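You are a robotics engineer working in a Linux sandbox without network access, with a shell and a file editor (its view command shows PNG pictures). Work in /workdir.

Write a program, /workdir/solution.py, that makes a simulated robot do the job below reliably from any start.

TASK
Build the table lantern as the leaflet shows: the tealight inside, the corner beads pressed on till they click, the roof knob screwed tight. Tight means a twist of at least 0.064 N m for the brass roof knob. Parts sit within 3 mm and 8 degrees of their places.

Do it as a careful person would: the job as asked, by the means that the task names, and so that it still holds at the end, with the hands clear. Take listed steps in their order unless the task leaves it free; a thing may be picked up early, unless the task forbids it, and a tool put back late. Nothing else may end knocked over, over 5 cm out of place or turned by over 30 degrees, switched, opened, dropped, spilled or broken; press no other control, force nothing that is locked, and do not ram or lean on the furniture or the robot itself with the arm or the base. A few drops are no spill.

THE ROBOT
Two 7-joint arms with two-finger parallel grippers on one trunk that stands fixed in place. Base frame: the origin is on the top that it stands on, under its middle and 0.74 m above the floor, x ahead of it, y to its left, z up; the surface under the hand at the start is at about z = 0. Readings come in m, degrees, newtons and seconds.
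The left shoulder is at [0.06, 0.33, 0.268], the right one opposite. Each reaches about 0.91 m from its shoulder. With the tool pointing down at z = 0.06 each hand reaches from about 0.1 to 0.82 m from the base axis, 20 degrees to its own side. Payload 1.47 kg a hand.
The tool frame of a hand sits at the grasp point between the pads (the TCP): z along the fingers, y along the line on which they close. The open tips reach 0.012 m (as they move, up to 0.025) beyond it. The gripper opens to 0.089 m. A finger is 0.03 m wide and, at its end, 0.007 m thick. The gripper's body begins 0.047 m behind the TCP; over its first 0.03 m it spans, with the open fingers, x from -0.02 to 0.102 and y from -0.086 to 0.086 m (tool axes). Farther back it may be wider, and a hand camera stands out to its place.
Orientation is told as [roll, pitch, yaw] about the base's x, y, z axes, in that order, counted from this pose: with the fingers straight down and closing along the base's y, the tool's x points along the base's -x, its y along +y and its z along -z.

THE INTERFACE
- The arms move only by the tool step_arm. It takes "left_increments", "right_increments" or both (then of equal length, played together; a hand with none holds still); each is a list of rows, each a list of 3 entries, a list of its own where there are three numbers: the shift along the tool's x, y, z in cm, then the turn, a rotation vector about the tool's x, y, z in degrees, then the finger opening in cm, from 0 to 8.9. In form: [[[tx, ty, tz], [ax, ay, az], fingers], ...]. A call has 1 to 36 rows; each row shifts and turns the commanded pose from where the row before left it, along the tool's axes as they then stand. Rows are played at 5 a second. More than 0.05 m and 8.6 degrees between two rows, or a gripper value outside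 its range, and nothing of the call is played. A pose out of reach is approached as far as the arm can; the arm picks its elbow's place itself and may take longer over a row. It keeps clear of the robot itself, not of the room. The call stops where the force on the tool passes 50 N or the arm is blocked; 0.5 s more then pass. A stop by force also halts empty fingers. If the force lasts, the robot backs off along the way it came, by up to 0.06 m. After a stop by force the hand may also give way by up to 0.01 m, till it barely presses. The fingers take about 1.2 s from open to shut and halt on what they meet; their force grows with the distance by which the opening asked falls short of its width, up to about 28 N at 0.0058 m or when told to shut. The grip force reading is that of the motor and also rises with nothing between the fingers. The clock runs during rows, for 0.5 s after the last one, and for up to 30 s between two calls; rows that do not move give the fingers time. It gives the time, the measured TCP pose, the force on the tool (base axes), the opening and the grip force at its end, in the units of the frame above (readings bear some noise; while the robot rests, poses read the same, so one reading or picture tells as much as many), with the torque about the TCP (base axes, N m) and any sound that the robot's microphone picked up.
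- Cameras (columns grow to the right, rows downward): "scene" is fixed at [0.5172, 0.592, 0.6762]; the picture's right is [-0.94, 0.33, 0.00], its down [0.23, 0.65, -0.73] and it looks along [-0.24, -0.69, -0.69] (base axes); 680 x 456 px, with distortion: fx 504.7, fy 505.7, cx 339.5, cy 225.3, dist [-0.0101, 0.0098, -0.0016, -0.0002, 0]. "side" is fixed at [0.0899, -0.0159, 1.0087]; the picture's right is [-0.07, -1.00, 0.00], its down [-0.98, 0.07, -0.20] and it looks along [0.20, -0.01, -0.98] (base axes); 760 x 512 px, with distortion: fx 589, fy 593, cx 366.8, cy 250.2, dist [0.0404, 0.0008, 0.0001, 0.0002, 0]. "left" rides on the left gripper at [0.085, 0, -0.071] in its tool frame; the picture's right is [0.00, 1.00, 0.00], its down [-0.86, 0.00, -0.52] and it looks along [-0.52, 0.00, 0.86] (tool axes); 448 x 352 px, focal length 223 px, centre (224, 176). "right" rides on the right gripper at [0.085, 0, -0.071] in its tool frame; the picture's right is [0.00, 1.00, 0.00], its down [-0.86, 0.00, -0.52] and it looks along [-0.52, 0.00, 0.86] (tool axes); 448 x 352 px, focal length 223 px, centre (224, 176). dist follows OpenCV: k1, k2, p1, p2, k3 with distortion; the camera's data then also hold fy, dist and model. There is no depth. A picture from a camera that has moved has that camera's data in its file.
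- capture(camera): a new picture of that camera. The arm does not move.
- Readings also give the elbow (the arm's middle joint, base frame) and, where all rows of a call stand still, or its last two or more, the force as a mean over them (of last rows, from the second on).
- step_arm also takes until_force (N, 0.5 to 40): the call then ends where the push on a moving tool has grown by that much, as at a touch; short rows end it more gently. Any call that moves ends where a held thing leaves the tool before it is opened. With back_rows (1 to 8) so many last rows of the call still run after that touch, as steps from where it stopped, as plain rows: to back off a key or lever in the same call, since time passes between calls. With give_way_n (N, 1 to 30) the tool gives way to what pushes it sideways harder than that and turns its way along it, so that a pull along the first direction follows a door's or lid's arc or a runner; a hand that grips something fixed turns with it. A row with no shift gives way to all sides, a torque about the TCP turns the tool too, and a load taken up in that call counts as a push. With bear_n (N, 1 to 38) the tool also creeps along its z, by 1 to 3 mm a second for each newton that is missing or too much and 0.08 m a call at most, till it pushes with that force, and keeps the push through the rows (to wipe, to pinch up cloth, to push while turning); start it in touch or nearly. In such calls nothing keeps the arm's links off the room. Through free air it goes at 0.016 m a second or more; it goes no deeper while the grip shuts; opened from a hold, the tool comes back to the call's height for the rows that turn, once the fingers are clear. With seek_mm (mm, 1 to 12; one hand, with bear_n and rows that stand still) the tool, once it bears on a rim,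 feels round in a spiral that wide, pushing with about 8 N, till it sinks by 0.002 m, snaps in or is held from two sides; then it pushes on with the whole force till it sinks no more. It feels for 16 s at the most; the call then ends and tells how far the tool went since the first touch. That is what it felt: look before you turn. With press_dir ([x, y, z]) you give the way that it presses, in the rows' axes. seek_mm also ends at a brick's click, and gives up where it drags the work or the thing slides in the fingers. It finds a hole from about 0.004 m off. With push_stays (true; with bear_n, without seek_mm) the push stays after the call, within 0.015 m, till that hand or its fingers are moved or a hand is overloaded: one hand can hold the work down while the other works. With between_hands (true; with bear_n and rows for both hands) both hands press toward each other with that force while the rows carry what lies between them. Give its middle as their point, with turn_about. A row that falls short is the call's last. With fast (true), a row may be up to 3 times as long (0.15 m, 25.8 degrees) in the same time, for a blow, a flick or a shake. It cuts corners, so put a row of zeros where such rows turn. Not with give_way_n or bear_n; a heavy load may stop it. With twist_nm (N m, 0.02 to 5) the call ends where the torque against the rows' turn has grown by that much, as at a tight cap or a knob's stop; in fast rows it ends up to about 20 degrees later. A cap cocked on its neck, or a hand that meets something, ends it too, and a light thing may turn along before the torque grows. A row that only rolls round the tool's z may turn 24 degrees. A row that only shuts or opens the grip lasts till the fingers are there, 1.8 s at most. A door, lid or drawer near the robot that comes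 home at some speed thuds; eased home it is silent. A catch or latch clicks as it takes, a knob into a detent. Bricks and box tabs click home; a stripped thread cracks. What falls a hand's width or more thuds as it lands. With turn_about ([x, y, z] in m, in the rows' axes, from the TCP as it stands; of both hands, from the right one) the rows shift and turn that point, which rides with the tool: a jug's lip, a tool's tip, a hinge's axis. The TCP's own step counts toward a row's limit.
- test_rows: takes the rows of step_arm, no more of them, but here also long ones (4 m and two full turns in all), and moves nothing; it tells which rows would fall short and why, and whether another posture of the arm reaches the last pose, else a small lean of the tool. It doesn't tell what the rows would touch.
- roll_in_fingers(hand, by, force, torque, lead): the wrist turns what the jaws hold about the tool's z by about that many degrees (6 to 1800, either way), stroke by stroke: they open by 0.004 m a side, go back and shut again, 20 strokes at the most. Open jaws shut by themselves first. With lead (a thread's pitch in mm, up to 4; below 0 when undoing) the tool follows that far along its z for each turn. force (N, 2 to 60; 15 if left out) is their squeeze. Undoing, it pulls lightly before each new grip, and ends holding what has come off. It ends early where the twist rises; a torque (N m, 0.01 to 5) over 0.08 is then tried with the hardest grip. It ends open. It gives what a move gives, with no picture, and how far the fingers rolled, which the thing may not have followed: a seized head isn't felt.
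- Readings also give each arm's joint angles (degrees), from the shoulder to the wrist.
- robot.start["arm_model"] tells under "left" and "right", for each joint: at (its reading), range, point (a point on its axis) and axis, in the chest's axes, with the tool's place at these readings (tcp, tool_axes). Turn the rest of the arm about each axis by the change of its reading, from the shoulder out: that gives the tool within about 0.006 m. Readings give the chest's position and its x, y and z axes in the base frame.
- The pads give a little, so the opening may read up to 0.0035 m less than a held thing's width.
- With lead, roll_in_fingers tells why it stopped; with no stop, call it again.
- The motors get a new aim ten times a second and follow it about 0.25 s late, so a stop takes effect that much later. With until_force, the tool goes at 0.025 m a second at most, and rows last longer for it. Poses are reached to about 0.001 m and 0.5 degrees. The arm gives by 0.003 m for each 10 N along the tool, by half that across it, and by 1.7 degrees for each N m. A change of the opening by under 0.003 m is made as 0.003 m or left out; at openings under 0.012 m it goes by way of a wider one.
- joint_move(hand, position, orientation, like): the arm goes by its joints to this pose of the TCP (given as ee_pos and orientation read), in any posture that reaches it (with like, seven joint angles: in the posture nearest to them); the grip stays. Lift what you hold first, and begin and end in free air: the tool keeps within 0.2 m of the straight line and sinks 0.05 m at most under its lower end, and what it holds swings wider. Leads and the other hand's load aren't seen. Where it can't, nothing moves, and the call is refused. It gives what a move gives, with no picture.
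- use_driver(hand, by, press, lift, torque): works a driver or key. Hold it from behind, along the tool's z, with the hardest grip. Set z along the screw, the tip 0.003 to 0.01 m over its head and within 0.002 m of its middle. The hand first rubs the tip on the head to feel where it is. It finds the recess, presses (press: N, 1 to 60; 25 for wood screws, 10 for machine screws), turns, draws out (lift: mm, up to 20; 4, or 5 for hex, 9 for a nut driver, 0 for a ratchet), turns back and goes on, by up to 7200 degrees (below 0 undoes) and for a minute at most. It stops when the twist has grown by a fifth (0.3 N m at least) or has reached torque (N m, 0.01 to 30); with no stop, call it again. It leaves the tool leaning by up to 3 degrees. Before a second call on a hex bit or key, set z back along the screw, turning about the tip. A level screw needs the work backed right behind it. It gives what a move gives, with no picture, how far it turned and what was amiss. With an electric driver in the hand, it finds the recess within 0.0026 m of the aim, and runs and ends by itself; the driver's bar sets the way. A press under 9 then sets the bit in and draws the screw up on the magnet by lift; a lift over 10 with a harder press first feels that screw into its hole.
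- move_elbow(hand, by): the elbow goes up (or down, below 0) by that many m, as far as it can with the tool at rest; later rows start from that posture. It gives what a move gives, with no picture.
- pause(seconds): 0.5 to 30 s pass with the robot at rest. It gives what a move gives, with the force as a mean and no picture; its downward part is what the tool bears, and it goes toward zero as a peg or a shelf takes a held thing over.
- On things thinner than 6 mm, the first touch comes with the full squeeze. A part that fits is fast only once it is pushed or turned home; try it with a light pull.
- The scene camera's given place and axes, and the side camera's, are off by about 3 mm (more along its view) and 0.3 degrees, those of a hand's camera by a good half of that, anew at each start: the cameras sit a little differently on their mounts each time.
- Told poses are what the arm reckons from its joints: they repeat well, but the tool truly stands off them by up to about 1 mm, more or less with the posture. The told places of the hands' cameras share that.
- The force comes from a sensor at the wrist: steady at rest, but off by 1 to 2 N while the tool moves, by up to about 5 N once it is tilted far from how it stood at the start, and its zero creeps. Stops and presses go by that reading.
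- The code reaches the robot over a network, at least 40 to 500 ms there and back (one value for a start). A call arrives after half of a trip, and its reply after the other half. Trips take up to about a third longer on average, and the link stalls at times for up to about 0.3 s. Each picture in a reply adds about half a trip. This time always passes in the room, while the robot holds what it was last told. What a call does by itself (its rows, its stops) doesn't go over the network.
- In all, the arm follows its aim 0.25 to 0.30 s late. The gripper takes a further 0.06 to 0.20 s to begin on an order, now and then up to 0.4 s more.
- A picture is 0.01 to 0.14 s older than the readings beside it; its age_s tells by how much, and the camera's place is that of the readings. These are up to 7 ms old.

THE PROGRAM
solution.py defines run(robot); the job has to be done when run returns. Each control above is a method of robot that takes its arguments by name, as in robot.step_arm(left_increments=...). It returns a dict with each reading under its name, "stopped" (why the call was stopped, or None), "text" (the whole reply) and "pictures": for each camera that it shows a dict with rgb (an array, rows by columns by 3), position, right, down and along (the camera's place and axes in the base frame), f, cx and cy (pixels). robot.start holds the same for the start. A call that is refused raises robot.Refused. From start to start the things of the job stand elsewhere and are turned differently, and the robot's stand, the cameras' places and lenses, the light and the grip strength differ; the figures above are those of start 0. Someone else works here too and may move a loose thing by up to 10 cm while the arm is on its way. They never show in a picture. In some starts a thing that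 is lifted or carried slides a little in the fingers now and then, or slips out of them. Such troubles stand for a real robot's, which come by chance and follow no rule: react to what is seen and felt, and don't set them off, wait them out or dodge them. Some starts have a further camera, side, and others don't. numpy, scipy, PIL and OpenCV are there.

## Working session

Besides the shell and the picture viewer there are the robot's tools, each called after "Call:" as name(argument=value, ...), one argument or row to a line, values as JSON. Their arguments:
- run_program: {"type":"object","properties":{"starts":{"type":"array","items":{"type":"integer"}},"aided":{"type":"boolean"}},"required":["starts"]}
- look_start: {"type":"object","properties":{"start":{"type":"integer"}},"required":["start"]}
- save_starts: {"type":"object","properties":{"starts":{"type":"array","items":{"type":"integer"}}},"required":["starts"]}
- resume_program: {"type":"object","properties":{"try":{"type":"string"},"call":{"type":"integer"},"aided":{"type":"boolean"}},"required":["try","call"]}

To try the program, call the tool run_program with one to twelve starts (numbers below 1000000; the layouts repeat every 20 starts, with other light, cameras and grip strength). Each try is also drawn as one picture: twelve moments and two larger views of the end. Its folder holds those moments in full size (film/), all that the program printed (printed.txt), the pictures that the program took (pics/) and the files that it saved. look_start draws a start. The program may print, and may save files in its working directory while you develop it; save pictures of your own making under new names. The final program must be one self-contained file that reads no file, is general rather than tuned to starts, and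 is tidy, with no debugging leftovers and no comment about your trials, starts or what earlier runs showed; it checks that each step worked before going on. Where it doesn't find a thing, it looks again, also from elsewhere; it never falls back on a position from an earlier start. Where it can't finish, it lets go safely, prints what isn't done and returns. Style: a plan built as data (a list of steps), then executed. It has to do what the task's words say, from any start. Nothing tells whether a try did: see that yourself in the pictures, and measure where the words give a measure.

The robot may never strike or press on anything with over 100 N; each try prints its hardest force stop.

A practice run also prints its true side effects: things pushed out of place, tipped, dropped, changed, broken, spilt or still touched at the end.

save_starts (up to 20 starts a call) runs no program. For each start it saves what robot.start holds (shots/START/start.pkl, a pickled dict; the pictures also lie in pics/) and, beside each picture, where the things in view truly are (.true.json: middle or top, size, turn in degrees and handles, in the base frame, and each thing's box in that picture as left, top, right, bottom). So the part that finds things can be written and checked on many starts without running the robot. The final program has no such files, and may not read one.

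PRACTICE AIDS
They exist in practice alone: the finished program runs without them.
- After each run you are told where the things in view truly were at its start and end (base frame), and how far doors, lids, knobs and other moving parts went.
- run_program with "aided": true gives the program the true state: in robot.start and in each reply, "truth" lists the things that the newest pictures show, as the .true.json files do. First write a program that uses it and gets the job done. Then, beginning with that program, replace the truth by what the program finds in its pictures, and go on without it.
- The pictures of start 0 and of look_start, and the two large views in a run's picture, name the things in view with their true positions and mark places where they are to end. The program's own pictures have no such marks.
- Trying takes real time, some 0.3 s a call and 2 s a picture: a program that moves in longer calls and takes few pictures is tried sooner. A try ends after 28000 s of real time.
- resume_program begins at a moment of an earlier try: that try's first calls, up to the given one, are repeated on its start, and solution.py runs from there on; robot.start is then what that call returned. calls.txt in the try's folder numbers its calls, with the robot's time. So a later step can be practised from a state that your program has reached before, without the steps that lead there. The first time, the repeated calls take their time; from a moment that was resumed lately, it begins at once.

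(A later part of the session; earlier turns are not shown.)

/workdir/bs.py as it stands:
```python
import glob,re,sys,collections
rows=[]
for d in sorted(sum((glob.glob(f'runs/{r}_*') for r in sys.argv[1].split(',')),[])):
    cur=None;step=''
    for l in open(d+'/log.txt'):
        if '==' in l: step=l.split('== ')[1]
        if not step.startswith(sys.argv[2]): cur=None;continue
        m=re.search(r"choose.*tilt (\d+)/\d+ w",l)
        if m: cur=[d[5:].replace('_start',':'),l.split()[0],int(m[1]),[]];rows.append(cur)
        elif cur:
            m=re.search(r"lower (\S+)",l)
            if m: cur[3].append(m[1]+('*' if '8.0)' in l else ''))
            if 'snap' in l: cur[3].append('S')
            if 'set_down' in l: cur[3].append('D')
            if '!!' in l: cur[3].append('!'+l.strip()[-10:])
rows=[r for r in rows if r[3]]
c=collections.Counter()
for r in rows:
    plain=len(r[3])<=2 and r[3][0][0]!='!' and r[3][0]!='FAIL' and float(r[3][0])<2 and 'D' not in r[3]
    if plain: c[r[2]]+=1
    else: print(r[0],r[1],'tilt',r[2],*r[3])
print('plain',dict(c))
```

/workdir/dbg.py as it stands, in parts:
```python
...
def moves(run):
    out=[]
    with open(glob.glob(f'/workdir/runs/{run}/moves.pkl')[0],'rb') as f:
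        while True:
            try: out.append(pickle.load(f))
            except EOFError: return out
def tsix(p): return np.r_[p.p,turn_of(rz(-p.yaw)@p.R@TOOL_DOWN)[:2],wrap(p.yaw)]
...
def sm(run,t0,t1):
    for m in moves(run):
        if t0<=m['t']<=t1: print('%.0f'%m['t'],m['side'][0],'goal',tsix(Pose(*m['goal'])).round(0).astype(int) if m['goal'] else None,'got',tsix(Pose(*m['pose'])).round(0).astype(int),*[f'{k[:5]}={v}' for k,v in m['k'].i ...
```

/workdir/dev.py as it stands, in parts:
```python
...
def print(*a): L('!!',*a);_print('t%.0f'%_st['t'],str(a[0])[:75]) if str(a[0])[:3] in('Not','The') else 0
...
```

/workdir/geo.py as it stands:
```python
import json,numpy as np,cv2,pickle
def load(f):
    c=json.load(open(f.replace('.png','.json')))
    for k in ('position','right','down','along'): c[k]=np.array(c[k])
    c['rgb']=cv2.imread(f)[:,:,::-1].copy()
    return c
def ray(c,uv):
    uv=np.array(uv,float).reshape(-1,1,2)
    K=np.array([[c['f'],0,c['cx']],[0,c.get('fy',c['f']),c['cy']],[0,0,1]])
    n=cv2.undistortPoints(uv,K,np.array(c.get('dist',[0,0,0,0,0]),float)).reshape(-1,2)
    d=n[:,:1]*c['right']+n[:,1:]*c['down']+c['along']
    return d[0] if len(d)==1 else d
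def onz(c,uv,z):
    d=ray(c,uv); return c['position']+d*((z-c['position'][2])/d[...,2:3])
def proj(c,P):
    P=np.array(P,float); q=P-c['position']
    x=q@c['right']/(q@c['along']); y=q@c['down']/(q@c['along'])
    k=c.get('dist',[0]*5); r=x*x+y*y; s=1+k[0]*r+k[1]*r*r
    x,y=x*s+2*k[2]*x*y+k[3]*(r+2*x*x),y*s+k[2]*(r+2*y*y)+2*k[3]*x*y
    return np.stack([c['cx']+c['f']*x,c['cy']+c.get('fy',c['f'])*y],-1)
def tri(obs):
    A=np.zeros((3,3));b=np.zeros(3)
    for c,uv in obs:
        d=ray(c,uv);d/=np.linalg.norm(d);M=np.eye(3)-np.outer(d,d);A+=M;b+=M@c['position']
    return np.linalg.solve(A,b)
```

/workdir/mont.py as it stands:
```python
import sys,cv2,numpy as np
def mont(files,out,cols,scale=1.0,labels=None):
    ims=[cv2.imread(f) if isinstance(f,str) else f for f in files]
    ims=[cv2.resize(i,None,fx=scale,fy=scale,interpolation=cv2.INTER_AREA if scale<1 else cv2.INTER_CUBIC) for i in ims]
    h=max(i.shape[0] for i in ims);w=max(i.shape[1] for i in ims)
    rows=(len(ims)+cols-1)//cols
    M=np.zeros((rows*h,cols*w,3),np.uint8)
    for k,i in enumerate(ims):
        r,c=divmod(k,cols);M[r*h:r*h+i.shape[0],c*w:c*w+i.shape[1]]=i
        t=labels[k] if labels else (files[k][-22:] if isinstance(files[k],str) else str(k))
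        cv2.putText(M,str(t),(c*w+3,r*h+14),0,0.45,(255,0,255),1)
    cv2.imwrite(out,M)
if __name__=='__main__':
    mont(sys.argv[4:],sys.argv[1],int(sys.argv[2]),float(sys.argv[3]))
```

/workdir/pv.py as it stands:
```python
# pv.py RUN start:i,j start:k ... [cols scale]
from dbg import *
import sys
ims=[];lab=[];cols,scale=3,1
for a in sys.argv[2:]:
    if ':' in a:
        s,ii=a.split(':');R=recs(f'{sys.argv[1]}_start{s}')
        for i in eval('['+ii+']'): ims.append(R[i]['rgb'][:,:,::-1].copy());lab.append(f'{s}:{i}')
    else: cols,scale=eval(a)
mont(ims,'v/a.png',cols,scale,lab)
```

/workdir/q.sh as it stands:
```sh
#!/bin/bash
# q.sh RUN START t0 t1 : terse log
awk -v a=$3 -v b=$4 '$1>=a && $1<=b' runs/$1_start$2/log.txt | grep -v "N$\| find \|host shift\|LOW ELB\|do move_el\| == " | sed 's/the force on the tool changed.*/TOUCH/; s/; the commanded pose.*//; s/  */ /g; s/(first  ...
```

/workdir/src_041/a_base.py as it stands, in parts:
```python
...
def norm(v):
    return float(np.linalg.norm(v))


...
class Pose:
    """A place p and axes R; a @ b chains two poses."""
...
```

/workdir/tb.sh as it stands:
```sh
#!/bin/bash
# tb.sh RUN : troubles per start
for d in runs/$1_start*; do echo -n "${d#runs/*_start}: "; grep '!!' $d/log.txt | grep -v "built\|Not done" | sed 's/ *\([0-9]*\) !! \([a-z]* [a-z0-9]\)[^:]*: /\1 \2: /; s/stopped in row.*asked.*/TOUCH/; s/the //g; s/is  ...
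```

Call:
run_program(
  starts=[92,93,94,95,96,97,98,99,101,103,105,124],
)

```text
start 92: the program ran to its end; ended at 1156 s after 561 calls; force stops 0; side effects: none; picture: runs/042_start92/film.png
truly, at the start (base frame, m): lantern base middle [0.218, 0.018, 0.066], turned -149.0 degrees; brass tealight dish middle [-0.009, -0.184, 0.007], turned 161.0 degrees; tealight middle [0.049, -0.103, 0.009], turned 165.0 degrees; grooved post middle [0.333, 0.318, 0.062], turned 92.0 degrees; grooved post middle [0.335, 0.264, 0.062], turned -178.0 degrees; grooved post middle [0.337, 0.21, 0.062], turned 92.0 degrees; grooved post middle [0.339, 0.156, 0.062], turned -178.0 degrees; red window panel middle [0.396, -0.185, 0.052], turned -88.0 degrees; yellow window panel middle [0.32, -0.304, 0.052], turned -88.0 degrees; green window panel middle [0.4, -0.301, 0.052], turned -88.0 degrees; blue window panel middle [0.316, -0.188, 0.052], turned -88.0 degrees; square frame middle [0.217, 0.21, 0.019], turned -90.0 degrees; copper roof middle [0.223, -0.364, 0.029], turned 177.0 degrees; white corner bead middle [0.125, 0.157, 0.008], turned 134.0 degrees; white corner bead middle [0.391, 0.018, 0.008], turned -75.0 degrees; white corner bead middle [0.387, -0.029, 0.008], turned -124.0 degrees
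truly, at the end (base frame, m): lantern base middle [0.221, 0.017, 0.066], turned -148.0 degrees; brass tealight dish middle [0.221, 0.017, 0.021], turned 136.0 degrees; tealight middle [0.222, 0.017, 0.026], turned 137.0 degrees; grooved post middle [0.29, 0.002, 0.064], turned 122.0 degrees; grooved post middle [0.206, -0.052, 0.064], turned 32.0 degrees; grooved post middle [0.152, 0.033, 0.064], turned -57.0 degrees; grooved post middle [0.236, 0.087, 0.064], turned -148.0 degrees; red window panel middle [0.179, -0.009, 0.066], turned -58.0 degrees; yellow window panel middle [0.248, -0.025, 0.066], turned -148.0 degrees; green window panel middle [0.263, 0.044, 0.066], turned -57.0 degrees; blue window panel middle [0.194, 0.06, 0.066], turned -147.0 degrees; square frame middle [0.221, 0.017, 0.119], turned -58.0 degrees; copper roof middle [0.221, 0.017, 0.145], turned -149.0 degrees; white corner bead middle [0.29, 0.002, 0.131], turned -169.0 degrees; white corner bead middle [0.152, 0.033, 0.131], turned -103.0 degrees; white corner bead middle [0.236, 0.086, 0.131], turned -124.0 degrees
t1156 The lantern is built.

start 93: the program ran to its end; ended at 1215 s after 624 calls; force stops 0; side effects: none; picture: runs/042_start93/film.png
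truly, at the start (base frame, m): lantern base middle [0.301, -0.034, 0.066], turned -93.0 degrees; brass tealight dish middle [0.012, -0.094, 0.007], turned -77.0 degrees; tealight middle [0.164, -0.167, 0.009], turned -133.0 degrees; grooved post middle [0.431, 0.261, 0.062], turned 79.0 degrees; grooved post middle [0.42, 0.208, 0.062], turned 169.0 degrees; grooved post middle [0.41, 0.155, 0.062], turned 79.0 degrees; grooved post middle [0.399, 0.102, 0.062], turned 169.0 degrees; red window panel middle [0.445, -0.207, 0.052], turned -90.0 degrees; yellow window panel middle [0.365, -0.323, 0.052], turned -90.0 degrees; green window panel middle [0.444, -0.323, 0.052], turned -90.0 degrees; blue window panel middle [0.365, -0.207, 0.052], turned -90.0 degrees; square frame middle [0.193, 0.165, 0.019], turned -104.0 degrees; copper roof middle [0.188, -0.336, 0.029], turned -179.0 degrees; white corner bead middle [0.405, -0.082, 0.008], turned 45.0 degrees; white corner bead middle [0.274, -0.202, 0.008], turned -33.0 degrees; white corner bead middle [0.409, -0.021, 0.008], turned 112.0 degrees
truly, at the end (base frame, m): lantern base middle [0.299, -0.035, 0.066], turned -96.0 degrees; brass tealight dish middle [0.299, -0.035, 0.021], turned -142.0 degrees; tealight middle [0.299, -0.035, 0.026], turned 131.0 degrees; grooved post middle [0.344, -0.09, 0.064], turned 84.0 degrees; grooved post middle [0.244, -0.08, 0.064], turned -6.0 degrees; grooved post middle [0.354, 0.009, 0.064], turned 175.0 degrees; grooved post middle [0.254, 0.02, 0.064], turned -97.0 degrees; red window panel middle [0.249, -0.03, 0.066], turned 84.0 degrees; yellow window panel middle [0.294, -0.086, 0.066], turned 174.0 degrees; green window panel middle [0.348, -0.041,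 0.066], turned -96.0 degrees; blue window panel middle [0.304, 0.015, 0.066], turned -6.0 degrees; square frame middle [0.299, -0.035, 0.119], turned -96.0 degrees; copper roof middle [0.299, -0.035, 0.145], turned 173.0 degrees; white corner bead middle [0.244, -0.08, 0.131], turned 70.0 degrees; white corner bead middle [0.254, 0.02, 0.131], turned 3.0 degrees; white corner bead middle [0.343, -0.09, 0.131], turned 108.0 degrees
t1215 The lantern is built.

start 94: the program ran to its end; ended at 981 s after 506 calls; force stops 0; side effects: none; picture: runs/042_start94/film.png
truly, at the start (base frame, m): lantern base middle [0.322, 0.018, 0.066], turned 169.0 degrees; brass tealight dish middle [0.347, -0.249, 0.007], turned 179.0 degrees; tealight middle [0.558, -0.256, 0.009], turned -2.0 degrees; grooved post middle [0.495, 0.227, 0.062], turned 90.0 degrees; grooved post middle [0.494, 0.173, 0.062], turned 180.0 degrees; grooved post middle [0.494, 0.119, 0.062], turned 90.0 degrees; grooved post middle [0.494, 0.065, 0.062], turned 180.0 degrees; red window panel middle [0.494, -0.157, 0.052], turned -90.0 degrees; yellow window panel middle [0.414, -0.273, 0.052], turned -90.0 degrees; green window panel middle [0.494, -0.273, 0.052], turned -90.0 degrees; blue window panel middle [0.414, -0.157, 0.052], turned -90.0 degrees; square frame middle [0.359, 0.253, 0.019], turned -114.0 degrees; copper roof middle [0.205, -0.353, 0.029], turned 165.0 degrees; white corner bead middle [0.325, -0.137, 0.008], turned 8.0 degrees; white corner bead middle [0.362, -0.168, 0.008], turned 37.0 degrees; white corner bead middle [0.484, -0.041, 0.008], turned 126.0 degrees
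truly, at the end (base frame, m): lantern base middle [0.325, 0.018, 0.066], turned 169.0 degrees; brass tealight dish middle [0.325, 0.019, 0.021], turned -102.0 degrees; tealight middle [0.325, 0.019, 0.026], turned 76.0 degrees; grooved post middle [0.286, 0.077, 0.064], turned -101.0 degrees; grooved post middle [0.266, -0.021, 0.064], turned -10.0 degrees; grooved post middle [0.365, -0.04, 0.064], turned 78.0 degrees; grooved post middle [0.384, 0.058, 0.064], turned 169.0 degrees; red window panel middle [0.276, 0.028, 0.066], turned -101.0 degrees; yellow window panel middle [0.315, -0.03, 0.066], turned -11.0 degrees; green window panel middle [0.374, 0.009, 0.066], turned -101.0 degrees; blue window panel middle [0.335, 0.068, 0.066], turned -11.0 degrees; square frame middle [0.326, 0.019, 0.119], turned -101.0 degrees; copper roof middle [0.326, 0.019, 0.145], turned -102.0 degrees; white corner bead middle [0.384, 0.058, 0.131], turned 27.0 degrees; white corner bead middle [0.285, 0.077, 0.131], turned 31.0 degrees; white corner bead middle [0.267, -0.021, 0.131], turned 116.0 degrees
t981 The lantern is built.

start 95: the program ran to its end; ended at 1558 s after 655 calls; force stops 0; side effects: none; picture: runs/042_start95/film.png
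truly, at the start (base frame, m): lantern base middle [0.337, -0.031, 0.066], turned -95.0 degrees; brass tealight dish middle [0.214, -0.08, 0.007], turned -120.0 degrees; tealight middle [0.27, -0.192, 0.009], turned -52.0 degrees; grooved post middle [0.434, 0.247, 0.062], turned 105.0 degrees; grooved post middle [0.448, 0.195, 0.062], turned -165.0 degrees; grooved post middle [0.463, 0.143, 0.062], turned 105.0 degrees; grooved post middle [0.477, 0.091, 0.062], turned -165.0 degrees; red window panel middle [0.48, -0.183, 0.052], turned -89.0 degrees; yellow window panel middle [0.403, -0.301, 0.052], turned -89.0 degrees; green window panel middle [0.482, -0.299, 0.052], turned -89.0 degrees; blue window panel middle [0.4, -0.185, 0.052], turned -89.0 degrees; square frame middle [0.317, 0.16, 0.019], turned -90.0 degrees; copper roof middle [0.259, -0.293, 0.029], turned 174.0 degrees; white corner bead middle [0.188, 0.162, 0.008], turned 132.0 degrees; white corner bead middle [0.439, -0.053, 0.008], turned -169.0 degrees; white corner bead middle [0.158, -0.207, 0.008], turned -98.0 degrees
truly, at the end (base frame, m): lantern base middle [0.342, -0.031, 0.066], turned -97.0 degrees; brass tealight dish middle [0.342, -0.031, 0.021], turned -92.0 degrees; tealight middle [0.343, -0.031, 0.026], turned -119.0 degrees; grooved post middle [0.286, -0.074, 0.064], turned -6.0 degrees; grooved post middle [0.298, 0.025, 0.064], turned -97.0 degrees; grooved post middle [0.398, 0.013, 0.064], turned 174.0 degrees; grooved post middle [0.386, -0.086, 0.064], turned 83.0 degrees; red window panel middle [0.292, -0.024, 0.066], turned 83.0 degrees; yellow window panel middle [0.337, -0.08, 0.066], turned 173.0 degrees; green window panel middle [0.392, -0.037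, 0.066], turned -97.0 degrees; blue window panel middle [0.348, 0.019, 0.066], turned -7.0 degrees; square frame middle [0.342, -0.03, 0.119], turned -97.0 degrees; copper roof middle [0.342, -0.03, 0.145], turned 172.0 degrees; white corner bead middle [0.398, 0.013, 0.131], turned 166.0 degrees; white corner bead middle [0.386, -0.086, 0.131], turned -165.0 degrees; white corner bead middle [0.298, 0.025, 0.131], turned -120.0 degrees
t1558 The lantern is built.

start 96: the program ran to its end; ended at 1449 s after 624 calls; force stops 0; side effects: none; picture: runs/042_start96/film.png
truly, at the start (base frame, m): lantern base middle [0.364, -0.286, 0.066], turned -87.0 degrees; brass tealight dish middle [0.275, -0.527, 0.007], turned 155.0 degrees; tealight middle [0.292, -0.434, 0.009], turned 33.0 degrees; grooved post middle [0.445, 0.015, 0.062], turned 108.0 degrees; grooved post middle [0.462, -0.036, 0.062], turned -162.0 degrees; grooved post middle [0.478, -0.087, 0.062], turned 108.0 degrees; grooved post middle [0.495, -0.139, 0.062], turned -162.0 degrees; red window panel middle [0.473, -0.507, 0.052], turned -91.0 degrees; yellow window panel middle [0.392, -0.622, 0.052], turned -91.0 degrees; green window panel middle [0.472, -0.623, 0.052], turned -91.0 degrees; blue window panel middle [0.393, -0.506, 0.052], turned -91.0 degrees; square frame middle [0.245, -0.09, 0.019], turned -88.0 degrees; copper roof middle [0.07, -0.521, 0.029], turned -47.0 degrees; white corner bead middle [0.366, -0.171, 0.008], turned -50.0 degrees; white corner bead middle [0.222, -0.418, 0.008], turned 132.0 degrees; white corner bead middle [0.258, -0.37, 0.008], turned 88.0 degrees
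truly, at the end (base frame, m): lantern base middle [0.368, -0.279, 0.066], turned -88.0 degrees; brass tealight dish middle [0.368, -0.279, 0.021], turned -172.0 degrees; tealight middle [0.368, -0.28, 0.026], turned 95.0 degrees; grooved post middle [0.32, -0.331, 0.064], turned 1.0 degrees; grooved post middle [0.317, -0.231, 0.064], turned -87.0 degrees; grooved post middle [0.417, -0.228, 0.064], turned -177.0 degrees; grooved post middle [0.42, -0.328, 0.064], turned 91.0 degrees; red window panel middle [0.319, -0.281, 0.066], turned -88.0 degrees; yellow window panel middle [0.37, -0.329, 0.066], turned 2.0 degrees; green window panel middle [0.418, -0.278, 0.066], turned -88.0 degrees; blue window panel middle [0.366, -0.229, 0.066], turned 2.0 degrees; square frame middle [0.368, -0.28, 0.119], turned -178.0 degrees; copper roof middle [0.369, -0.28, 0.145], turned 1.0 degrees; white corner bead middle [0.32, -0.331, 0.131], turned -127.0 degrees; white corner bead middle [0.417, -0.228, 0.131], turned 130.0 degrees; white corner bead middle [0.317, -0.231, 0.131], turned 120.0 degrees
t1449 The lantern is built.

start 97: the program ran to its end; ended at 1048 s after 515 calls; force stops 0; side effects: none; picture: runs/042_start97/film.png
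truly, at the start (base frame, m): lantern base middle [0.338, 0.03, 0.066], turned 96.0 degrees; brass tealight dish middle [0.224, -0.222, 0.007], turned 160.0 degrees; tealight middle [0.17, 0.016, 0.009], turned -110.0 degrees; grooved post middle [0.471, 0.292, 0.062], turned 91.0 degrees; grooved post middle [0.471, 0.238, 0.062], turned -179.0 degrees; grooved post middle [0.472, 0.184, 0.062], turned 91.0 degrees; grooved post middle [0.472, 0.13, 0.062], turned -179.0 degrees; red window panel middle [0.494, -0.157, 0.052], turned -90.0 degrees; yellow window panel middle [0.414, -0.273, 0.052], turned -90.0 degrees; green window panel middle [0.494, -0.273, 0.052], turned -90.0 degrees; blue window panel middle [0.414, -0.157, 0.052], turned -90.0 degrees; square frame middle [0.266, 0.229, 0.019], turned -81.0 degrees; copper roof middle [0.242, -0.354, 0.029], turned 95.0 degrees; white corner bead middle [0.473, -0.014, 0.008], turned -39.0 degrees; white corner bead middle [0.375, 0.315, 0.008], turned 96.0 degrees; white corner bead middle [0.185, -0.041, 0.008], turned 167.0 degrees
truly, at the end (base frame, m): lantern base middle [0.34, 0.03, 0.066], turned 94.0 degrees; brass tealight dish middle [0.341, 0.03, 0.021], turned 109.0 degrees; tealight middle [0.34, 0.03, 0.026], turned -167.0 degrees; grooved post middle [0.387, 0.083, 0.064], turned -176.0 degrees; grooved post middle [0.287, 0.077, 0.064], turned -87.0 degrees; grooved post middle [0.294, -0.023, 0.064], turned 3.0 degrees; grooved post middle [0.393, -0.017, 0.064], turned 94.0 degrees; red window panel middle [0.29, 0.027, 0.066], turned 94.0 degrees; yellow window panel middle [0.344, -0.02, 0.066], turned -176.0 degrees; green window panel middle [0.39, 0.033, 0.066], turned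 -86.0 degrees; blue window panel middle [0.337, 0.08, 0.066], turned 4.0 degrees; square frame middle [0.34, 0.031, 0.119], turned -86.0 degrees; copper roof middle [0.34, 0.031, 0.145], turned -177.0 degrees; white corner bead middle [0.393, -0.016, 0.131], turned -36.0 degrees; white corner bead middle [0.294, -0.023, 0.131], turned 41.0 degrees; white corner bead middle [0.387, 0.083, 0.131], turned 163.0 degrees
t1048 The lantern is built.

start 98: the program ran to its end; ended at 1065 s after 511 calls; force stops 0; side effects: none; picture: runs/042_start98/film.png
truly, at the start (base frame, m): lantern base middle [0.269, 0.016, 0.066], turned 93.0 degrees; brass tealight dish middle [0.099, -0.048, 0.007], turned -36.0 degrees; tealight middle [0.263, -0.169, 0.009], turned -148.0 degrees; grooved post middle [0.475, 0.32, 0.062], turned 78.0 degrees; grooved post middle [0.464, 0.267, 0.062], turned 168.0 degrees; grooved post middle [0.453, 0.214, 0.062], turned 78.0 degrees; grooved post middle [0.442, 0.161, 0.062], turned 168.0 degrees; red window panel middle [0.465, -0.173, 0.052], turned -85.0 degrees; yellow window panel middle [0.395, -0.296, 0.052], turned -85.0 degrees; green window panel middle [0.475, -0.289, 0.052], turned -85.0 degrees; blue window panel middle [0.385, -0.18, 0.052], turned -85.0 degrees; square frame middle [0.293, 0.205, 0.019], turned -78.0 degrees; copper roof middle [0.279, -0.336, 0.029], turned 35.0 degrees; white corner bead middle [0.474, 0.057, 0.008], turned 148.0 degrees; white corner bead middle [0.244, -0.101, 0.008], turned -172.0 degrees; white corner bead middle [0.598, -0.259, 0.008], turned 20.0 degrees
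truly, at the end (base frame, m): lantern base middle [0.272, 0.011, 0.066], turned 92.0 degrees; brass tealight dish middle [0.273, 0.011, 0.021], turned -36.0 degrees; tealight middle [0.273, 0.011, 0.026], turned -117.0 degrees; grooved post middle [0.321, 0.063, 0.064], turned -178.0 degrees; grooved post middle [0.221, 0.06, 0.064], turned -88.0 degrees; grooved post middle [0.324, -0.038, 0.064], turned 92.0 degrees; grooved post middle [0.223, -0.041, 0.064], turned 1.0 degrees; red window panel middle [0.222, 0.01, 0.066], turned -88.0 degrees; yellow window panel middle [0.274, -0.039, 0.066], turned 2.0 degrees; green window panel middle [0.323, 0.012, 0.066], turned -88.0 degrees; blue window panel middle [0.271, 0.061, 0.066], turned 1.0 degrees; square frame middle [0.272, 0.011, 0.119], turned -88.0 degrees; copper roof middle [0.273, 0.012, 0.145], turned 91.0 degrees; white corner bead middle [0.224, -0.04, 0.131], turned 149.0 degrees; white corner bead middle [0.324, -0.038, 0.131], turned -140.0 degrees; white corner bead middle [0.221, 0.06, 0.131], turned 57.0 degrees
t1065 The lantern is built.

start 99: the program ran to its end; ended at 1233 s after 571 calls; force stops 0; side effects: none; picture: runs/042_start99/film.png
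truly, at the start (base frame, m): lantern base middle [0.335, 0.005, 0.066], turned -174.0 degrees; brass tealight dish middle [0.152, -0.101, 0.007], turned 120.0 degrees; tealight middle [0.344, -0.182, 0.009], turned 112.0 degrees; grooved post middle [0.464, 0.265, 0.062], turned 89.0 degrees; grooved post middle [0.463, 0.211, 0.062], turned 179.0 degrees; grooved post middle [0.462, 0.157, 0.062], turned 89.0 degrees; grooved post middle [0.461, 0.103, 0.062], turned 179.0 degrees; red window panel middle [0.494, -0.157, 0.052], turned -90.0 degrees; yellow window panel middle [0.414, -0.273, 0.052], turned -90.0 degrees; green window panel middle [0.494, -0.273, 0.052], turned -90.0 degrees; blue window panel middle [0.414, -0.157, 0.052], turned -90.0 degrees; square frame middle [0.238, 0.232, 0.019], turned -119.0 degrees; copper roof middle [0.197, -0.216, 0.029], turned -143.0 degrees; white corner bead middle [0.182, 0.108, 0.008], turned 89.0 degrees; white corner bead middle [0.397, 0.135, 0.008], turned -86.0 degrees; white corner bead middle [0.355, -0.326, 0.008], turned -41.0 degrees
truly, at the end (base frame, m): lantern base middle [0.264, -0.044, 0.066], turned -173.0 degrees; brass tealight dish middle [0.264, -0.044, 0.021], turned 130.0 degrees; tealight middle [0.263, -0.044, 0.026], turned 118.0 degrees; grooved post middle [0.308, 0.011, 0.064], turned -173.0 degrees; grooved post middle [0.208, 0.0, 0.064], turned -84.0 degrees; grooved post middle [0.22, -0.1, 0.064], turned 6.0 degrees; grooved post middle [0.32, -0.088, 0.064], turned 96.0 degrees; red window panel middle [0.214, -0.05, 0.066], turned -83.0 degrees; yellow window panel middle [0.269, -0.093, 0.066], turned 7.0 degrees; green window panel middle [0.313, -0.038, 0.066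], turned -83.0 degrees; blue window panel middle [0.258, 0.006, 0.066], turned 7.0 degrees; square frame middle [0.264, -0.044, 0.119], turned -83.0 degrees; copper roof middle [0.264, -0.044, 0.145], turned -84.0 degrees; white corner bead middle [0.319, -0.088, 0.131], turned 59.0 degrees; white corner bead middle [0.22, -0.1, 0.131], turned -50.0 degrees; white corner bead middle [0.308, 0.011, 0.131], turned 29.0 degrees
t1232 The lantern is built.

start 101: the program ran to its end; ended at 1147 s after 605 calls; force stops 0; side effects: none; picture: runs/042_start101/film.png
truly, at the start (base frame, m): lantern base middle [0.331, 0.036, 0.066], turned -100.0 degrees; brass tealight dish middle [0.316, -0.155, 0.007], turned 72.0 degrees; tealight middle [0.089, -0.012, 0.009], turned 70.0 degrees; grooved post middle [0.474, 0.263, 0.062], turned 89.0 degrees; grooved post middle [0.474, 0.209, 0.062], turned 179.0 degrees; grooved post middle [0.473, 0.155, 0.062], turned 89.0 degrees; grooved post middle [0.473, 0.101, 0.062], turned 179.0 degrees; red window panel middle [0.494, -0.157, 0.052], turned -90.0 degrees; yellow window panel middle [0.414, -0.273, 0.052], turned -90.0 degrees; green window panel middle [0.494, -0.273, 0.052], turned -90.0 degrees; blue window panel middle [0.414, -0.157, 0.052], turned -90.0 degrees; square frame middle [0.296, 0.237, 0.019], turned -83.0 degrees; copper roof middle [0.255, -0.255, 0.029], turned 9.0 degrees; white corner bead middle [0.403, 0.203, 0.008], turned 38.0 degrees; white corner bead middle [0.272, -0.073, 0.008], turned -171.0 degrees; white corner bead middle [0.346, -0.097, 0.008], turned 172.0 degrees
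truly, at the end (base frame, m): lantern base middle [0.333, 0.038, 0.066], turned -101.0 degrees; brass tealight dish middle [0.333, 0.038, 0.021], turned 94.0 degrees; tealight middle [0.334, 0.038, 0.026], turned 27.0 degrees; grooved post middle [0.392, 0.078, 0.064], turned 170.0 degrees; grooved post middle [0.293, 0.097, 0.064], turned -101.0 degrees; grooved post middle [0.275, -0.002, 0.064], turned -11.0 degrees; grooved post middle [0.373, -0.02, 0.064], turned 79.0 degrees; red window panel middle [0.284, 0.047, 0.066], turned -101.0 degrees; yellow window panel middle [0.324, -0.011, 0.066], turned -11.0 degrees; green window panel middle [0.383, 0.029, 0.066], turned -101.0 degrees; blue window panel middle [0.342, 0.087, 0.066], turned -11.0 degrees; square frame middle [0.333, 0.038, 0.119], turned -101.0 degrees; copper roof middle [0.334, 0.038, 0.145], turned 78.0 degrees; white corner bead middle [0.391, 0.078, 0.131], turned 27.0 degrees; white corner bead middle [0.275, -0.002, 0.131], turned -123.0 degrees; white corner bead middle [0.293, 0.097, 0.131], turned -138.0 degrees
t1147 The lantern is built.

start 103: the program ran to its end; ended at 1100 s after 540 calls; force stops 0; side effects: none; picture: runs/042_start103/film.png
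truly, at the start (base frame, m): lantern base middle [0.347, -0.103, 0.066], turned -91.0 degrees; brass tealight dish middle [0.21, -0.205, 0.007], turned -144.0 degrees; tealight middle [0.312, -0.246, 0.009], turned 57.0 degrees; grooved post middle [0.481, 0.18, 0.062], turned 84.0 degrees; grooved post middle [0.475, 0.126, 0.062], turned 174.0 degrees; grooved post middle [0.47, 0.072, 0.062], turned 84.0 degrees; grooved post middle [0.464, 0.019, 0.062], turned 174.0 degrees; red window panel middle [0.477, -0.3, 0.052], turned -90.0 degrees; yellow window panel middle [0.396, -0.415, 0.052], turned -90.0 degrees; green window panel middle [0.476, -0.416, 0.052], turned -90.0 degrees; blue window panel middle [0.397, -0.299, 0.052], turned -90.0 degrees; square frame middle [0.237, 0.081, 0.019], turned -63.0 degrees; copper roof middle [0.177, -0.458, 0.029], turned 5.0 degrees; white corner bead middle [0.502, -0.035, 0.008], turned 78.0 degrees; white corner bead middle [0.23, -0.063, 0.008], turned -104.0 degrees; white corner bead middle [0.594, -0.388, 0.008], turned -37.0 degrees
truly, at the end (base frame, m): lantern base middle [0.349, -0.1, 0.066], turned -95.0 degrees; brass tealight dish middle [0.349, -0.1, 0.021], turned -176.0 degrees; tealight middle [0.349, -0.101, 0.026], turned 23.0 degrees; grooved post middle [0.303, -0.046, 0.064], turned -94.0 degrees; grooved post middle [0.403, -0.055, 0.064], turned 176.0 degrees; grooved post middle [0.395, -0.154, 0.064], turned 85.0 degrees; grooved post middle [0.295, -0.146, 0.064], turned -6.0 degrees; red window panel middle [0.299, -0.096, 0.066], turned 85.0 degrees; yellow window panel middle [0.345, -0.15, 0.066], turned -5.0 degrees; green window panel middle [0.399, -0.104, 0.066], turned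 -95.0 degrees; blue window panel middle [0.353, -0.051, 0.066], turned 175.0 degrees; square frame middle [0.349, -0.1, 0.119], turned -95.0 degrees; copper roof middle [0.349, -0.1, 0.145], turned 85.0 degrees; white corner bead middle [0.394, -0.154, 0.131], turned 48.0 degrees; white corner bead middle [0.303, -0.046, 0.131], turned 178.0 degrees; white corner bead middle [0.403, -0.055, 0.131], turned -12.0 degrees
t1100 The lantern is built.

start 105: the program ran to its end; ended at 1259 s after 650 calls; force stops 0; side effects: none; picture: runs/042_start105/film.png
truly, at the start (base frame, m): lantern base middle [0.359, 0.003, 0.066], turned -77.0 degrees; brass tealight dish middle [0.184, -0.058, 0.007], turned 141.0 degrees; tealight middle [0.481, 0.035, 0.009], turned -103.0 degrees; grooved post middle [0.463, 0.298, 0.062], turned 94.0 degrees; grooved post middle [0.467, 0.245, 0.062], turned -176.0 degrees; grooved post middle [0.471, 0.191, 0.062], turned 94.0 degrees; grooved post middle [0.475, 0.137, 0.062], turned -176.0 degrees; red window panel middle [0.474, -0.182, 0.052], turned -86.0 degrees; yellow window panel middle [0.403, -0.303, 0.052], turned -86.0 degrees; green window panel middle [0.483, -0.298, 0.052], turned -86.0 degrees; blue window panel middle [0.394, -0.188, 0.052], turned -86.0 degrees; square frame middle [0.33, 0.223, 0.019], turned -77.0 degrees; copper roof middle [0.221, -0.333, 0.029], turned -120.0 degrees; white corner bead middle [0.308, 0.34, 0.008], turned 159.0 degrees; white corner bead middle [0.496, -0.032, 0.008], turned -86.0 degrees; white corner bead middle [0.173, 0.186, 0.008], turned -52.0 degrees
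truly, at the end (base frame, m): lantern base middle [0.361, 0.001, 0.066], turned -78.0 degrees; tealight middle [0.361, 0.001, 0.026], turned -121.0 degrees; grooved post middle [0.399, 0.061, 0.064], turned -166.0 degrees; grooved post middle [0.302, 0.04, 0.064], turned -77.0 degrees; grooved post middle [0.323, -0.058, 0.064], turned 12.0 degrees; grooved post middle [0.421, -0.037, 0.064], turned 103.0 degrees; red window panel middle [0.312, -0.009, 0.066], turned -78.0 degrees; yellow window panel middle [0.372, -0.048, 0.066], turned -168.0 degrees; green window panel middle [0.41, 0.012, 0.066], turned -78.0 degrees; blue window panel middle [0.35, 0.05, 0.066], turned 12.0 degrees; square frame middle [0.361, 0.002, 0.119], turned -78.0 degrees; copper roof middle [0.361, 0.002, 0.145], turned -79.0 degrees; white corner bead middle [0.323, -0.058, 0.131], turned 113.0 degrees; white corner bead middle [0.421, -0.037, 0.131], turned -117.0 degrees; white corner bead middle [0.302, 0.039, 0.131], turned -68.0 degrees; white corner bead middle [0.399, 0.061, 0.131], turned -55.0 degrees
t1259 The lantern is built.

start 124: the program ran to its end; ended at 1202 s after 609 calls; force stops 0; side effects: none; picture: runs/042_start124/film.png
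truly, at the start (base frame, m): lantern base middle [0.253, -0.306, 0.066], turned 95.0 degrees; brass tealight dish middle [0.446, -0.616, 0.007], turned -101.0 degrees; tealight middle [0.251, -0.502, 0.009], turned -35.0 degrees; grooved post middle [0.469, -0.004, 0.062], turned 92.0 degrees; grooved post middle [0.471, -0.057, 0.062], turned -178.0 degrees; grooved post middle [0.473, -0.111, 0.062], turned 92.0 degrees; grooved post middle [0.475, -0.165, 0.062], turned -178.0 degrees; red window panel middle [0.494, -0.397, 0.052], turned -88.0 degrees; yellow window panel middle [0.419, -0.516, 0.052], turned -88.0 degrees; green window panel middle [0.498, -0.513, 0.052], turned -88.0 degrees; blue window panel middle [0.414, -0.4, 0.052], turned -88.0 degrees; square frame middle [0.294, -0.053, 0.019], turned -103.0 degrees; copper roof middle [0.138, -0.507, 0.029], turned 83.0 degrees; white corner bead middle [0.431, -0.242, 0.008], turned -151.0 degrees; white corner bead middle [0.36, -0.469, 0.008], turned 142.0 degrees; white corner bead middle [0.387, -0.269, 0.008], turned -5.0 degrees
truly, at the end (base frame, m): lantern base middle [0.275, -0.266, 0.066], turned 91.0 degrees; brass tealight dish middle [0.276, -0.266, 0.021], turned -14.0 degrees; tealight middle [0.276, -0.266, 0.026], turned -4.0 degrees; grooved post middle [0.324, -0.215, 0.064], turned -179.0 degrees; grooved post middle [0.224, -0.217, 0.064], turned -88.0 degrees; grooved post middle [0.226, -0.317, 0.064], turned 1.0 degrees; grooved post middle [0.327, -0.315, 0.064], turned 91.0 degrees; red window panel middle [0.225, -0.267, 0.066], turned 92.0 degrees; yellow window panel middle [0.277, -0.316, 0.066], turned 1.0 degrees; green window panel middle [0.325, -0.265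, 0.066], turned -88.0 degrees; blue window panel middle [0.274, -0.216, 0.066], turned 2.0 degrees; square frame middle [0.275, -0.266, 0.119], turned -179.0 degrees; copper roof middle [0.275, -0.266, 0.145], turned -180.0 degrees; white corner bead middle [0.226, -0.318, 0.131], turned 91.0 degrees; white corner bead middle [0.224, -0.218, 0.131], turned 173.0 degrees; white corner bead middle [0.326, -0.315, 0.131], turned -3.0 degrees
t1202 The lantern is built.
```

```bash
cd /workdir; cp -r src src_042; ./tb.sh 042 14; python bs.py 042 bead; python bs.py 042 knob; for d in runs/042_*; do echo -n "${d#*start}:$(grep -c snap $d/log.txt)/$(grep 'bear 4' $d/log.txt | sed 's/.*twist \([-0-9.]*\).*/\1/' | sort -g | tail -1) "; done
```

```text
101: 133 dish i: dish gone;289 tealight i: tealight gone;
103: 
105: 248 tealight i: tealight gone;775 bead 2: TOUCH;981 knob s: knob SLIP;
124: 537 red p: red panel is out of reach;924 knob s: knob gone;
92: 
93: 594 bead 1: bead gone;
94: 
95: 1230 roof o: roof SLIP;
96: 212 tealight i: tealight gone;959 bead 4: bead gone;1061 bead 4: bead gone;
97: 
98: 
99: 90 calibrate t: base gone;945 knob s: knob is out of reach;
042:101 872 tilt 20 5.4 3.6 S
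042:103 658 tilt 20 6.6 6.8 1.9 S
042:103 730 tilt 30 9.8 9.8 9.6 1.9 S
042:105 759 tilt 0 !e tool got
042:93 577 tilt 0 !ere it was
042:93 802 tilt 35 -0.2 D
042:93 905 tilt 0 10.1 6.7 7.4 2.4 S
042:95 870 tilt 20 3.3 S
042:95 1022 tilt 35 -1.9 D
042:96 941 tilt 30 !ere it was
042:96 1037 tilt 30 !ere it was
042:99 665 tilt 0 9.1 1.5 S
042:99 724 tilt 0 7.7 1.2 S
042:99 845 tilt 40 2.1 S
plain {0: 25, 10: 5, 20: 7, 15: 1, 30: 2}
042:105 962 tilt 0 !he fingers
042:124 908 tilt 0 !ere it was
plain {0: 12}
101:4/0.14 103:4/0.1 105:4/0.11 124:4/0.13 92:4/0.11 93:4/0.1 94:4/0.1 95:4/0.12 96:4/0.06 97:4/0.12 98:4/0.17 99:4/0.1 
```

View /workdir/runs/042_start95/film.png

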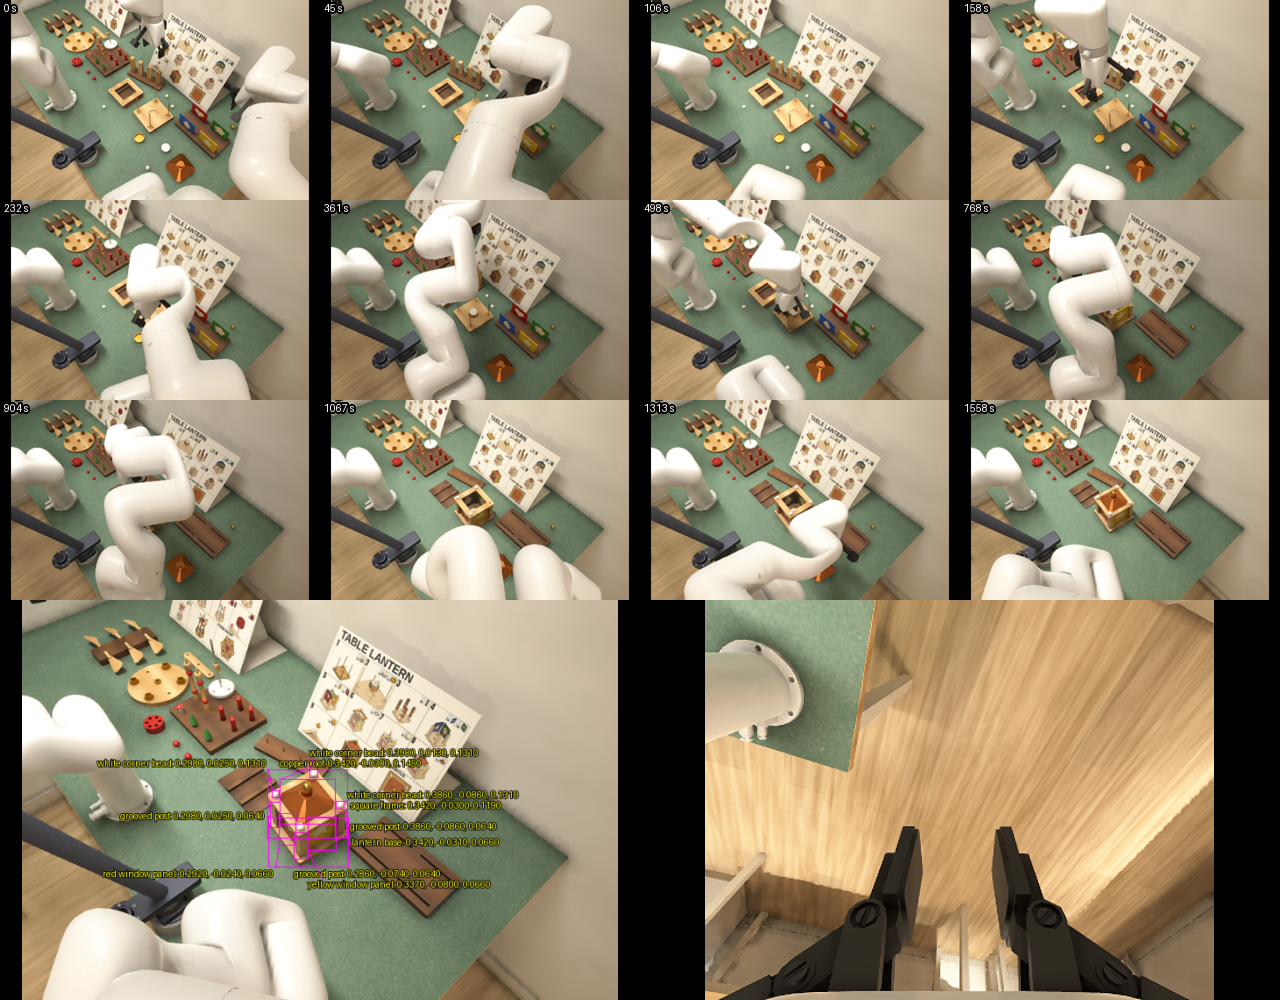

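```bash
cd /workdir && cat > tw.py <<'E'
from dbg import *
import sys
for d in sorted(sum((glob.glob(f'runs/{r}_*') for r in sys.argv[1].split(',')),[])):
    M=moves(d[5:]);I=[i for i,m in enumerate(M) if m['k'].get('bear_n')==4]
    if not I: continue
    seq=M[I[0]-2:I[-1]+3]
    print(d[5:].replace('_start',':'),' '.join(('%.0f' if m['k'].get('bear_n') else '[%.0f]')%(1000*m['T'][2]) for m in seq))
E
python tw.py 041,042; grep -B1 "do roll" runs/042_start96/log.txt | tail -5 | cut -c1-400
```

```text
041:80 [-30] [-20] 100 [-20] [-20]
041:85 [10] [10] 70 100 80 70 150 [0] [0]
041:86 [20] [20] 90 80 100 80 120 [20] [10]
041:87 [-30] [-30] 40 90 [-30] [-30]
041:88 [-10] [-10] 80 130 [-10] [-10]
041:89 [0] [0] 100 [10] [0]
041:90 [-10] [0] 80 100 [0] [0]
041:91 [10] [10] 80 130 [10] [0]
042:101 [10] [10] 140 [10] [10]
042:103 [0] [10] 100 [0] [10]
042:105 [-20] [-10] 60 20 110 [-10] [-10]
042:124 [20] [20] 110 100 130 [20] [20]
042:92 [-10] [-10] 40 80 80 110 [-10] [0]
042:93 [0] [-10] 30 40 90 100 [0] [-10]
042:94 [-10] [-20] 100 [-10] [-10]
042:95 [10] [10] 120 [10] [0]
042:96 [-40] [-30] 60 [-30] [-40]
042:97 [20] [20] 90 120 [20] [20]
042:98 [10] [20] 170 [30] [20]
042:99 [0] [0] 70 100 [10] [10]
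 1324     do roll_in_fingers [ 368.8 -278.9  196.1] w 29.6
 1375    text fingers rolled: 720.0 | strokes: 6
 1375     do roll_in_fingers [ 369.  -278.9  194.3] w 29.6
 1433    text fingers rolled: 676.0 | strokes: 7 | stopped: the twist at the wrist rose to the torque asked for
 1433     do roll_in_fingers [ 368.8 -279.6  192.9] w 29.6
```

```bash
cd /workdir && ./q.sh 042 105 759 800 | cut -c1-130; python - <<'E'
from dbg import *
sm('042_start105',768,776)
E
./q.sh 042 96 941 1160 | sed 's/ y\[-*0. 1. 0.\]//; s/ lean 0 z\[0. 0. 1.\]//'| cut -c1-130;  ./q.sh 041 88 720 845 | sed 's/ y\[-*0. 1. 0.\]//; s/ lean 0 z\[0. 0. 1.\]//'| cut -c1-130
```

```text
 759 choose l bead c[308.5 339.2 7.5] lean 0 z[0. 0. 1.] y[-0. 1. 0.]  tilt 0/0 w16)
#84  768 part bead [-1.55 -0.12 0. ] s1.00  
 775 !! stopped in row 1 left hand): TOUCH
 786 choose l bead c[173.7 185.4 7.5] lean 0 z[0. 0. 1.] y[-0. 1. 0.]  tilt 10/10 w16)
#85  796 part bead [-0.84 1.13 0. ] s1.00  
768 l goal [ 308  339  126    0    0 -180] got [ 308  339  126    0    0 -180] grip=32 until=6.0  F [-0.2, -0.7, 0.0] w 32 q7 4
769 l goal [ 307  339  126    0    0 -180] got [ 307  339  126    0    0 -180]  F [-0.3, -0.8, 0.1] w 32 q7 4
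774 l goal [ 307  339   26    0    0 -180] got [ 307  339   35    0    0 -180] until=4.0 STOP F [-1.5, -0.9, 2.1] w 32 q7 4
775 l goal [ 307  339   26    0    0 -180] got [ 307  339   35    0    0 -180] until=4.0 STOP F [-0.5, -0.5, 0.2] w 32 q7 4
 941 choose r bead c[193.9 -264. 7.5]  tilt 30/30 w16)
#81  952 part bead [-0.46 1.43 0. ] s1.00  
#82  959 part bead [0. 0. 0.] s0.36  FAIL
 959 !! the bead is not where it was
#83 #84  983 locate 2 bead c[192.8 -262.5 8. ] s1.00 
#85 #86 #87 #88  1037 locate 4 bead c[193.7 -263. 6.9] s1.00 
 1037 choose r bead c[193.7 -263. 6.9]  tilt 30/30 w16)
#89  1054 part bead [-0.49 -0.18 0. ] s0.86  
#90  1061 part bead [0. 0. 0.] s0.36  FAIL
 1061 !! the bead is not where it was
#91 #92  1084 locate 2 bead c[193.2 -262.6 8.1] s1.00 
#93 #94 #95 #96  1138 locate 4 bead c[193.4 -262.8 6.8] s1.00 
 1138 choose r bead c[193.4 -262.8 6.8]  tilt 30/30 w16)
#97  1156 part bead [0.12 -0.23 0. ] s0.86  
 720 choose r bead c[271.7 -244.4 7.5]  tilt 40/40 w16)
#71  732 part bead [1.04 1.49 0. ] s1.00  
#72  739 part bead [0. 0. 0.] s0.00  FAIL
 739 !! the bead is not where it was
#73 #74  764 locate 2 bead c[294.5 -169.2 8.1] s1.00 
#75 #76 #77 #78  814 locate 4 bead c[294.1 -168.9 7.9] s1.00 
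 829 barred left [289. -169. 31.] yaw -180 tilt 40
 831 choose r bead c[294.1 -168.9 7.9]  tilt 40/40 w16)
#79  844 part bead [0.44 0.17 0. ] s0.79  
```

```bash
cd /workdir && python pv.py 042 105:84,1,0 96:82,90,98 3,1; grep -n "choose.*c\[30[0-9].* 33" runs/042_start105/log.txt | cut -c1-60;  python - <<'E'
from dbg import *
for m in moves('042_start105'):
    if m['t']>800 and norm(m['pose'][0]-(307,339,26))<20: print(round(m['t']),tsix(Pose(*m['pose'])),m['stopped'],m['F'])
E
```

```text
241:  759     choose ('l', 'bead c[308.5 339.2   7.5] lean 0
262:  832     choose ('l', 'bead c[306.9 339.1   7.5] lean 0
847 [306.6 338.8  26.3  -0.1  -0.2 150.2] None [0.1, -0.6, -0.1]
849 [306.5 338.8  26.4  -0.1  -0.2 150.2] None [0.0, -0.6, 0.0]
```

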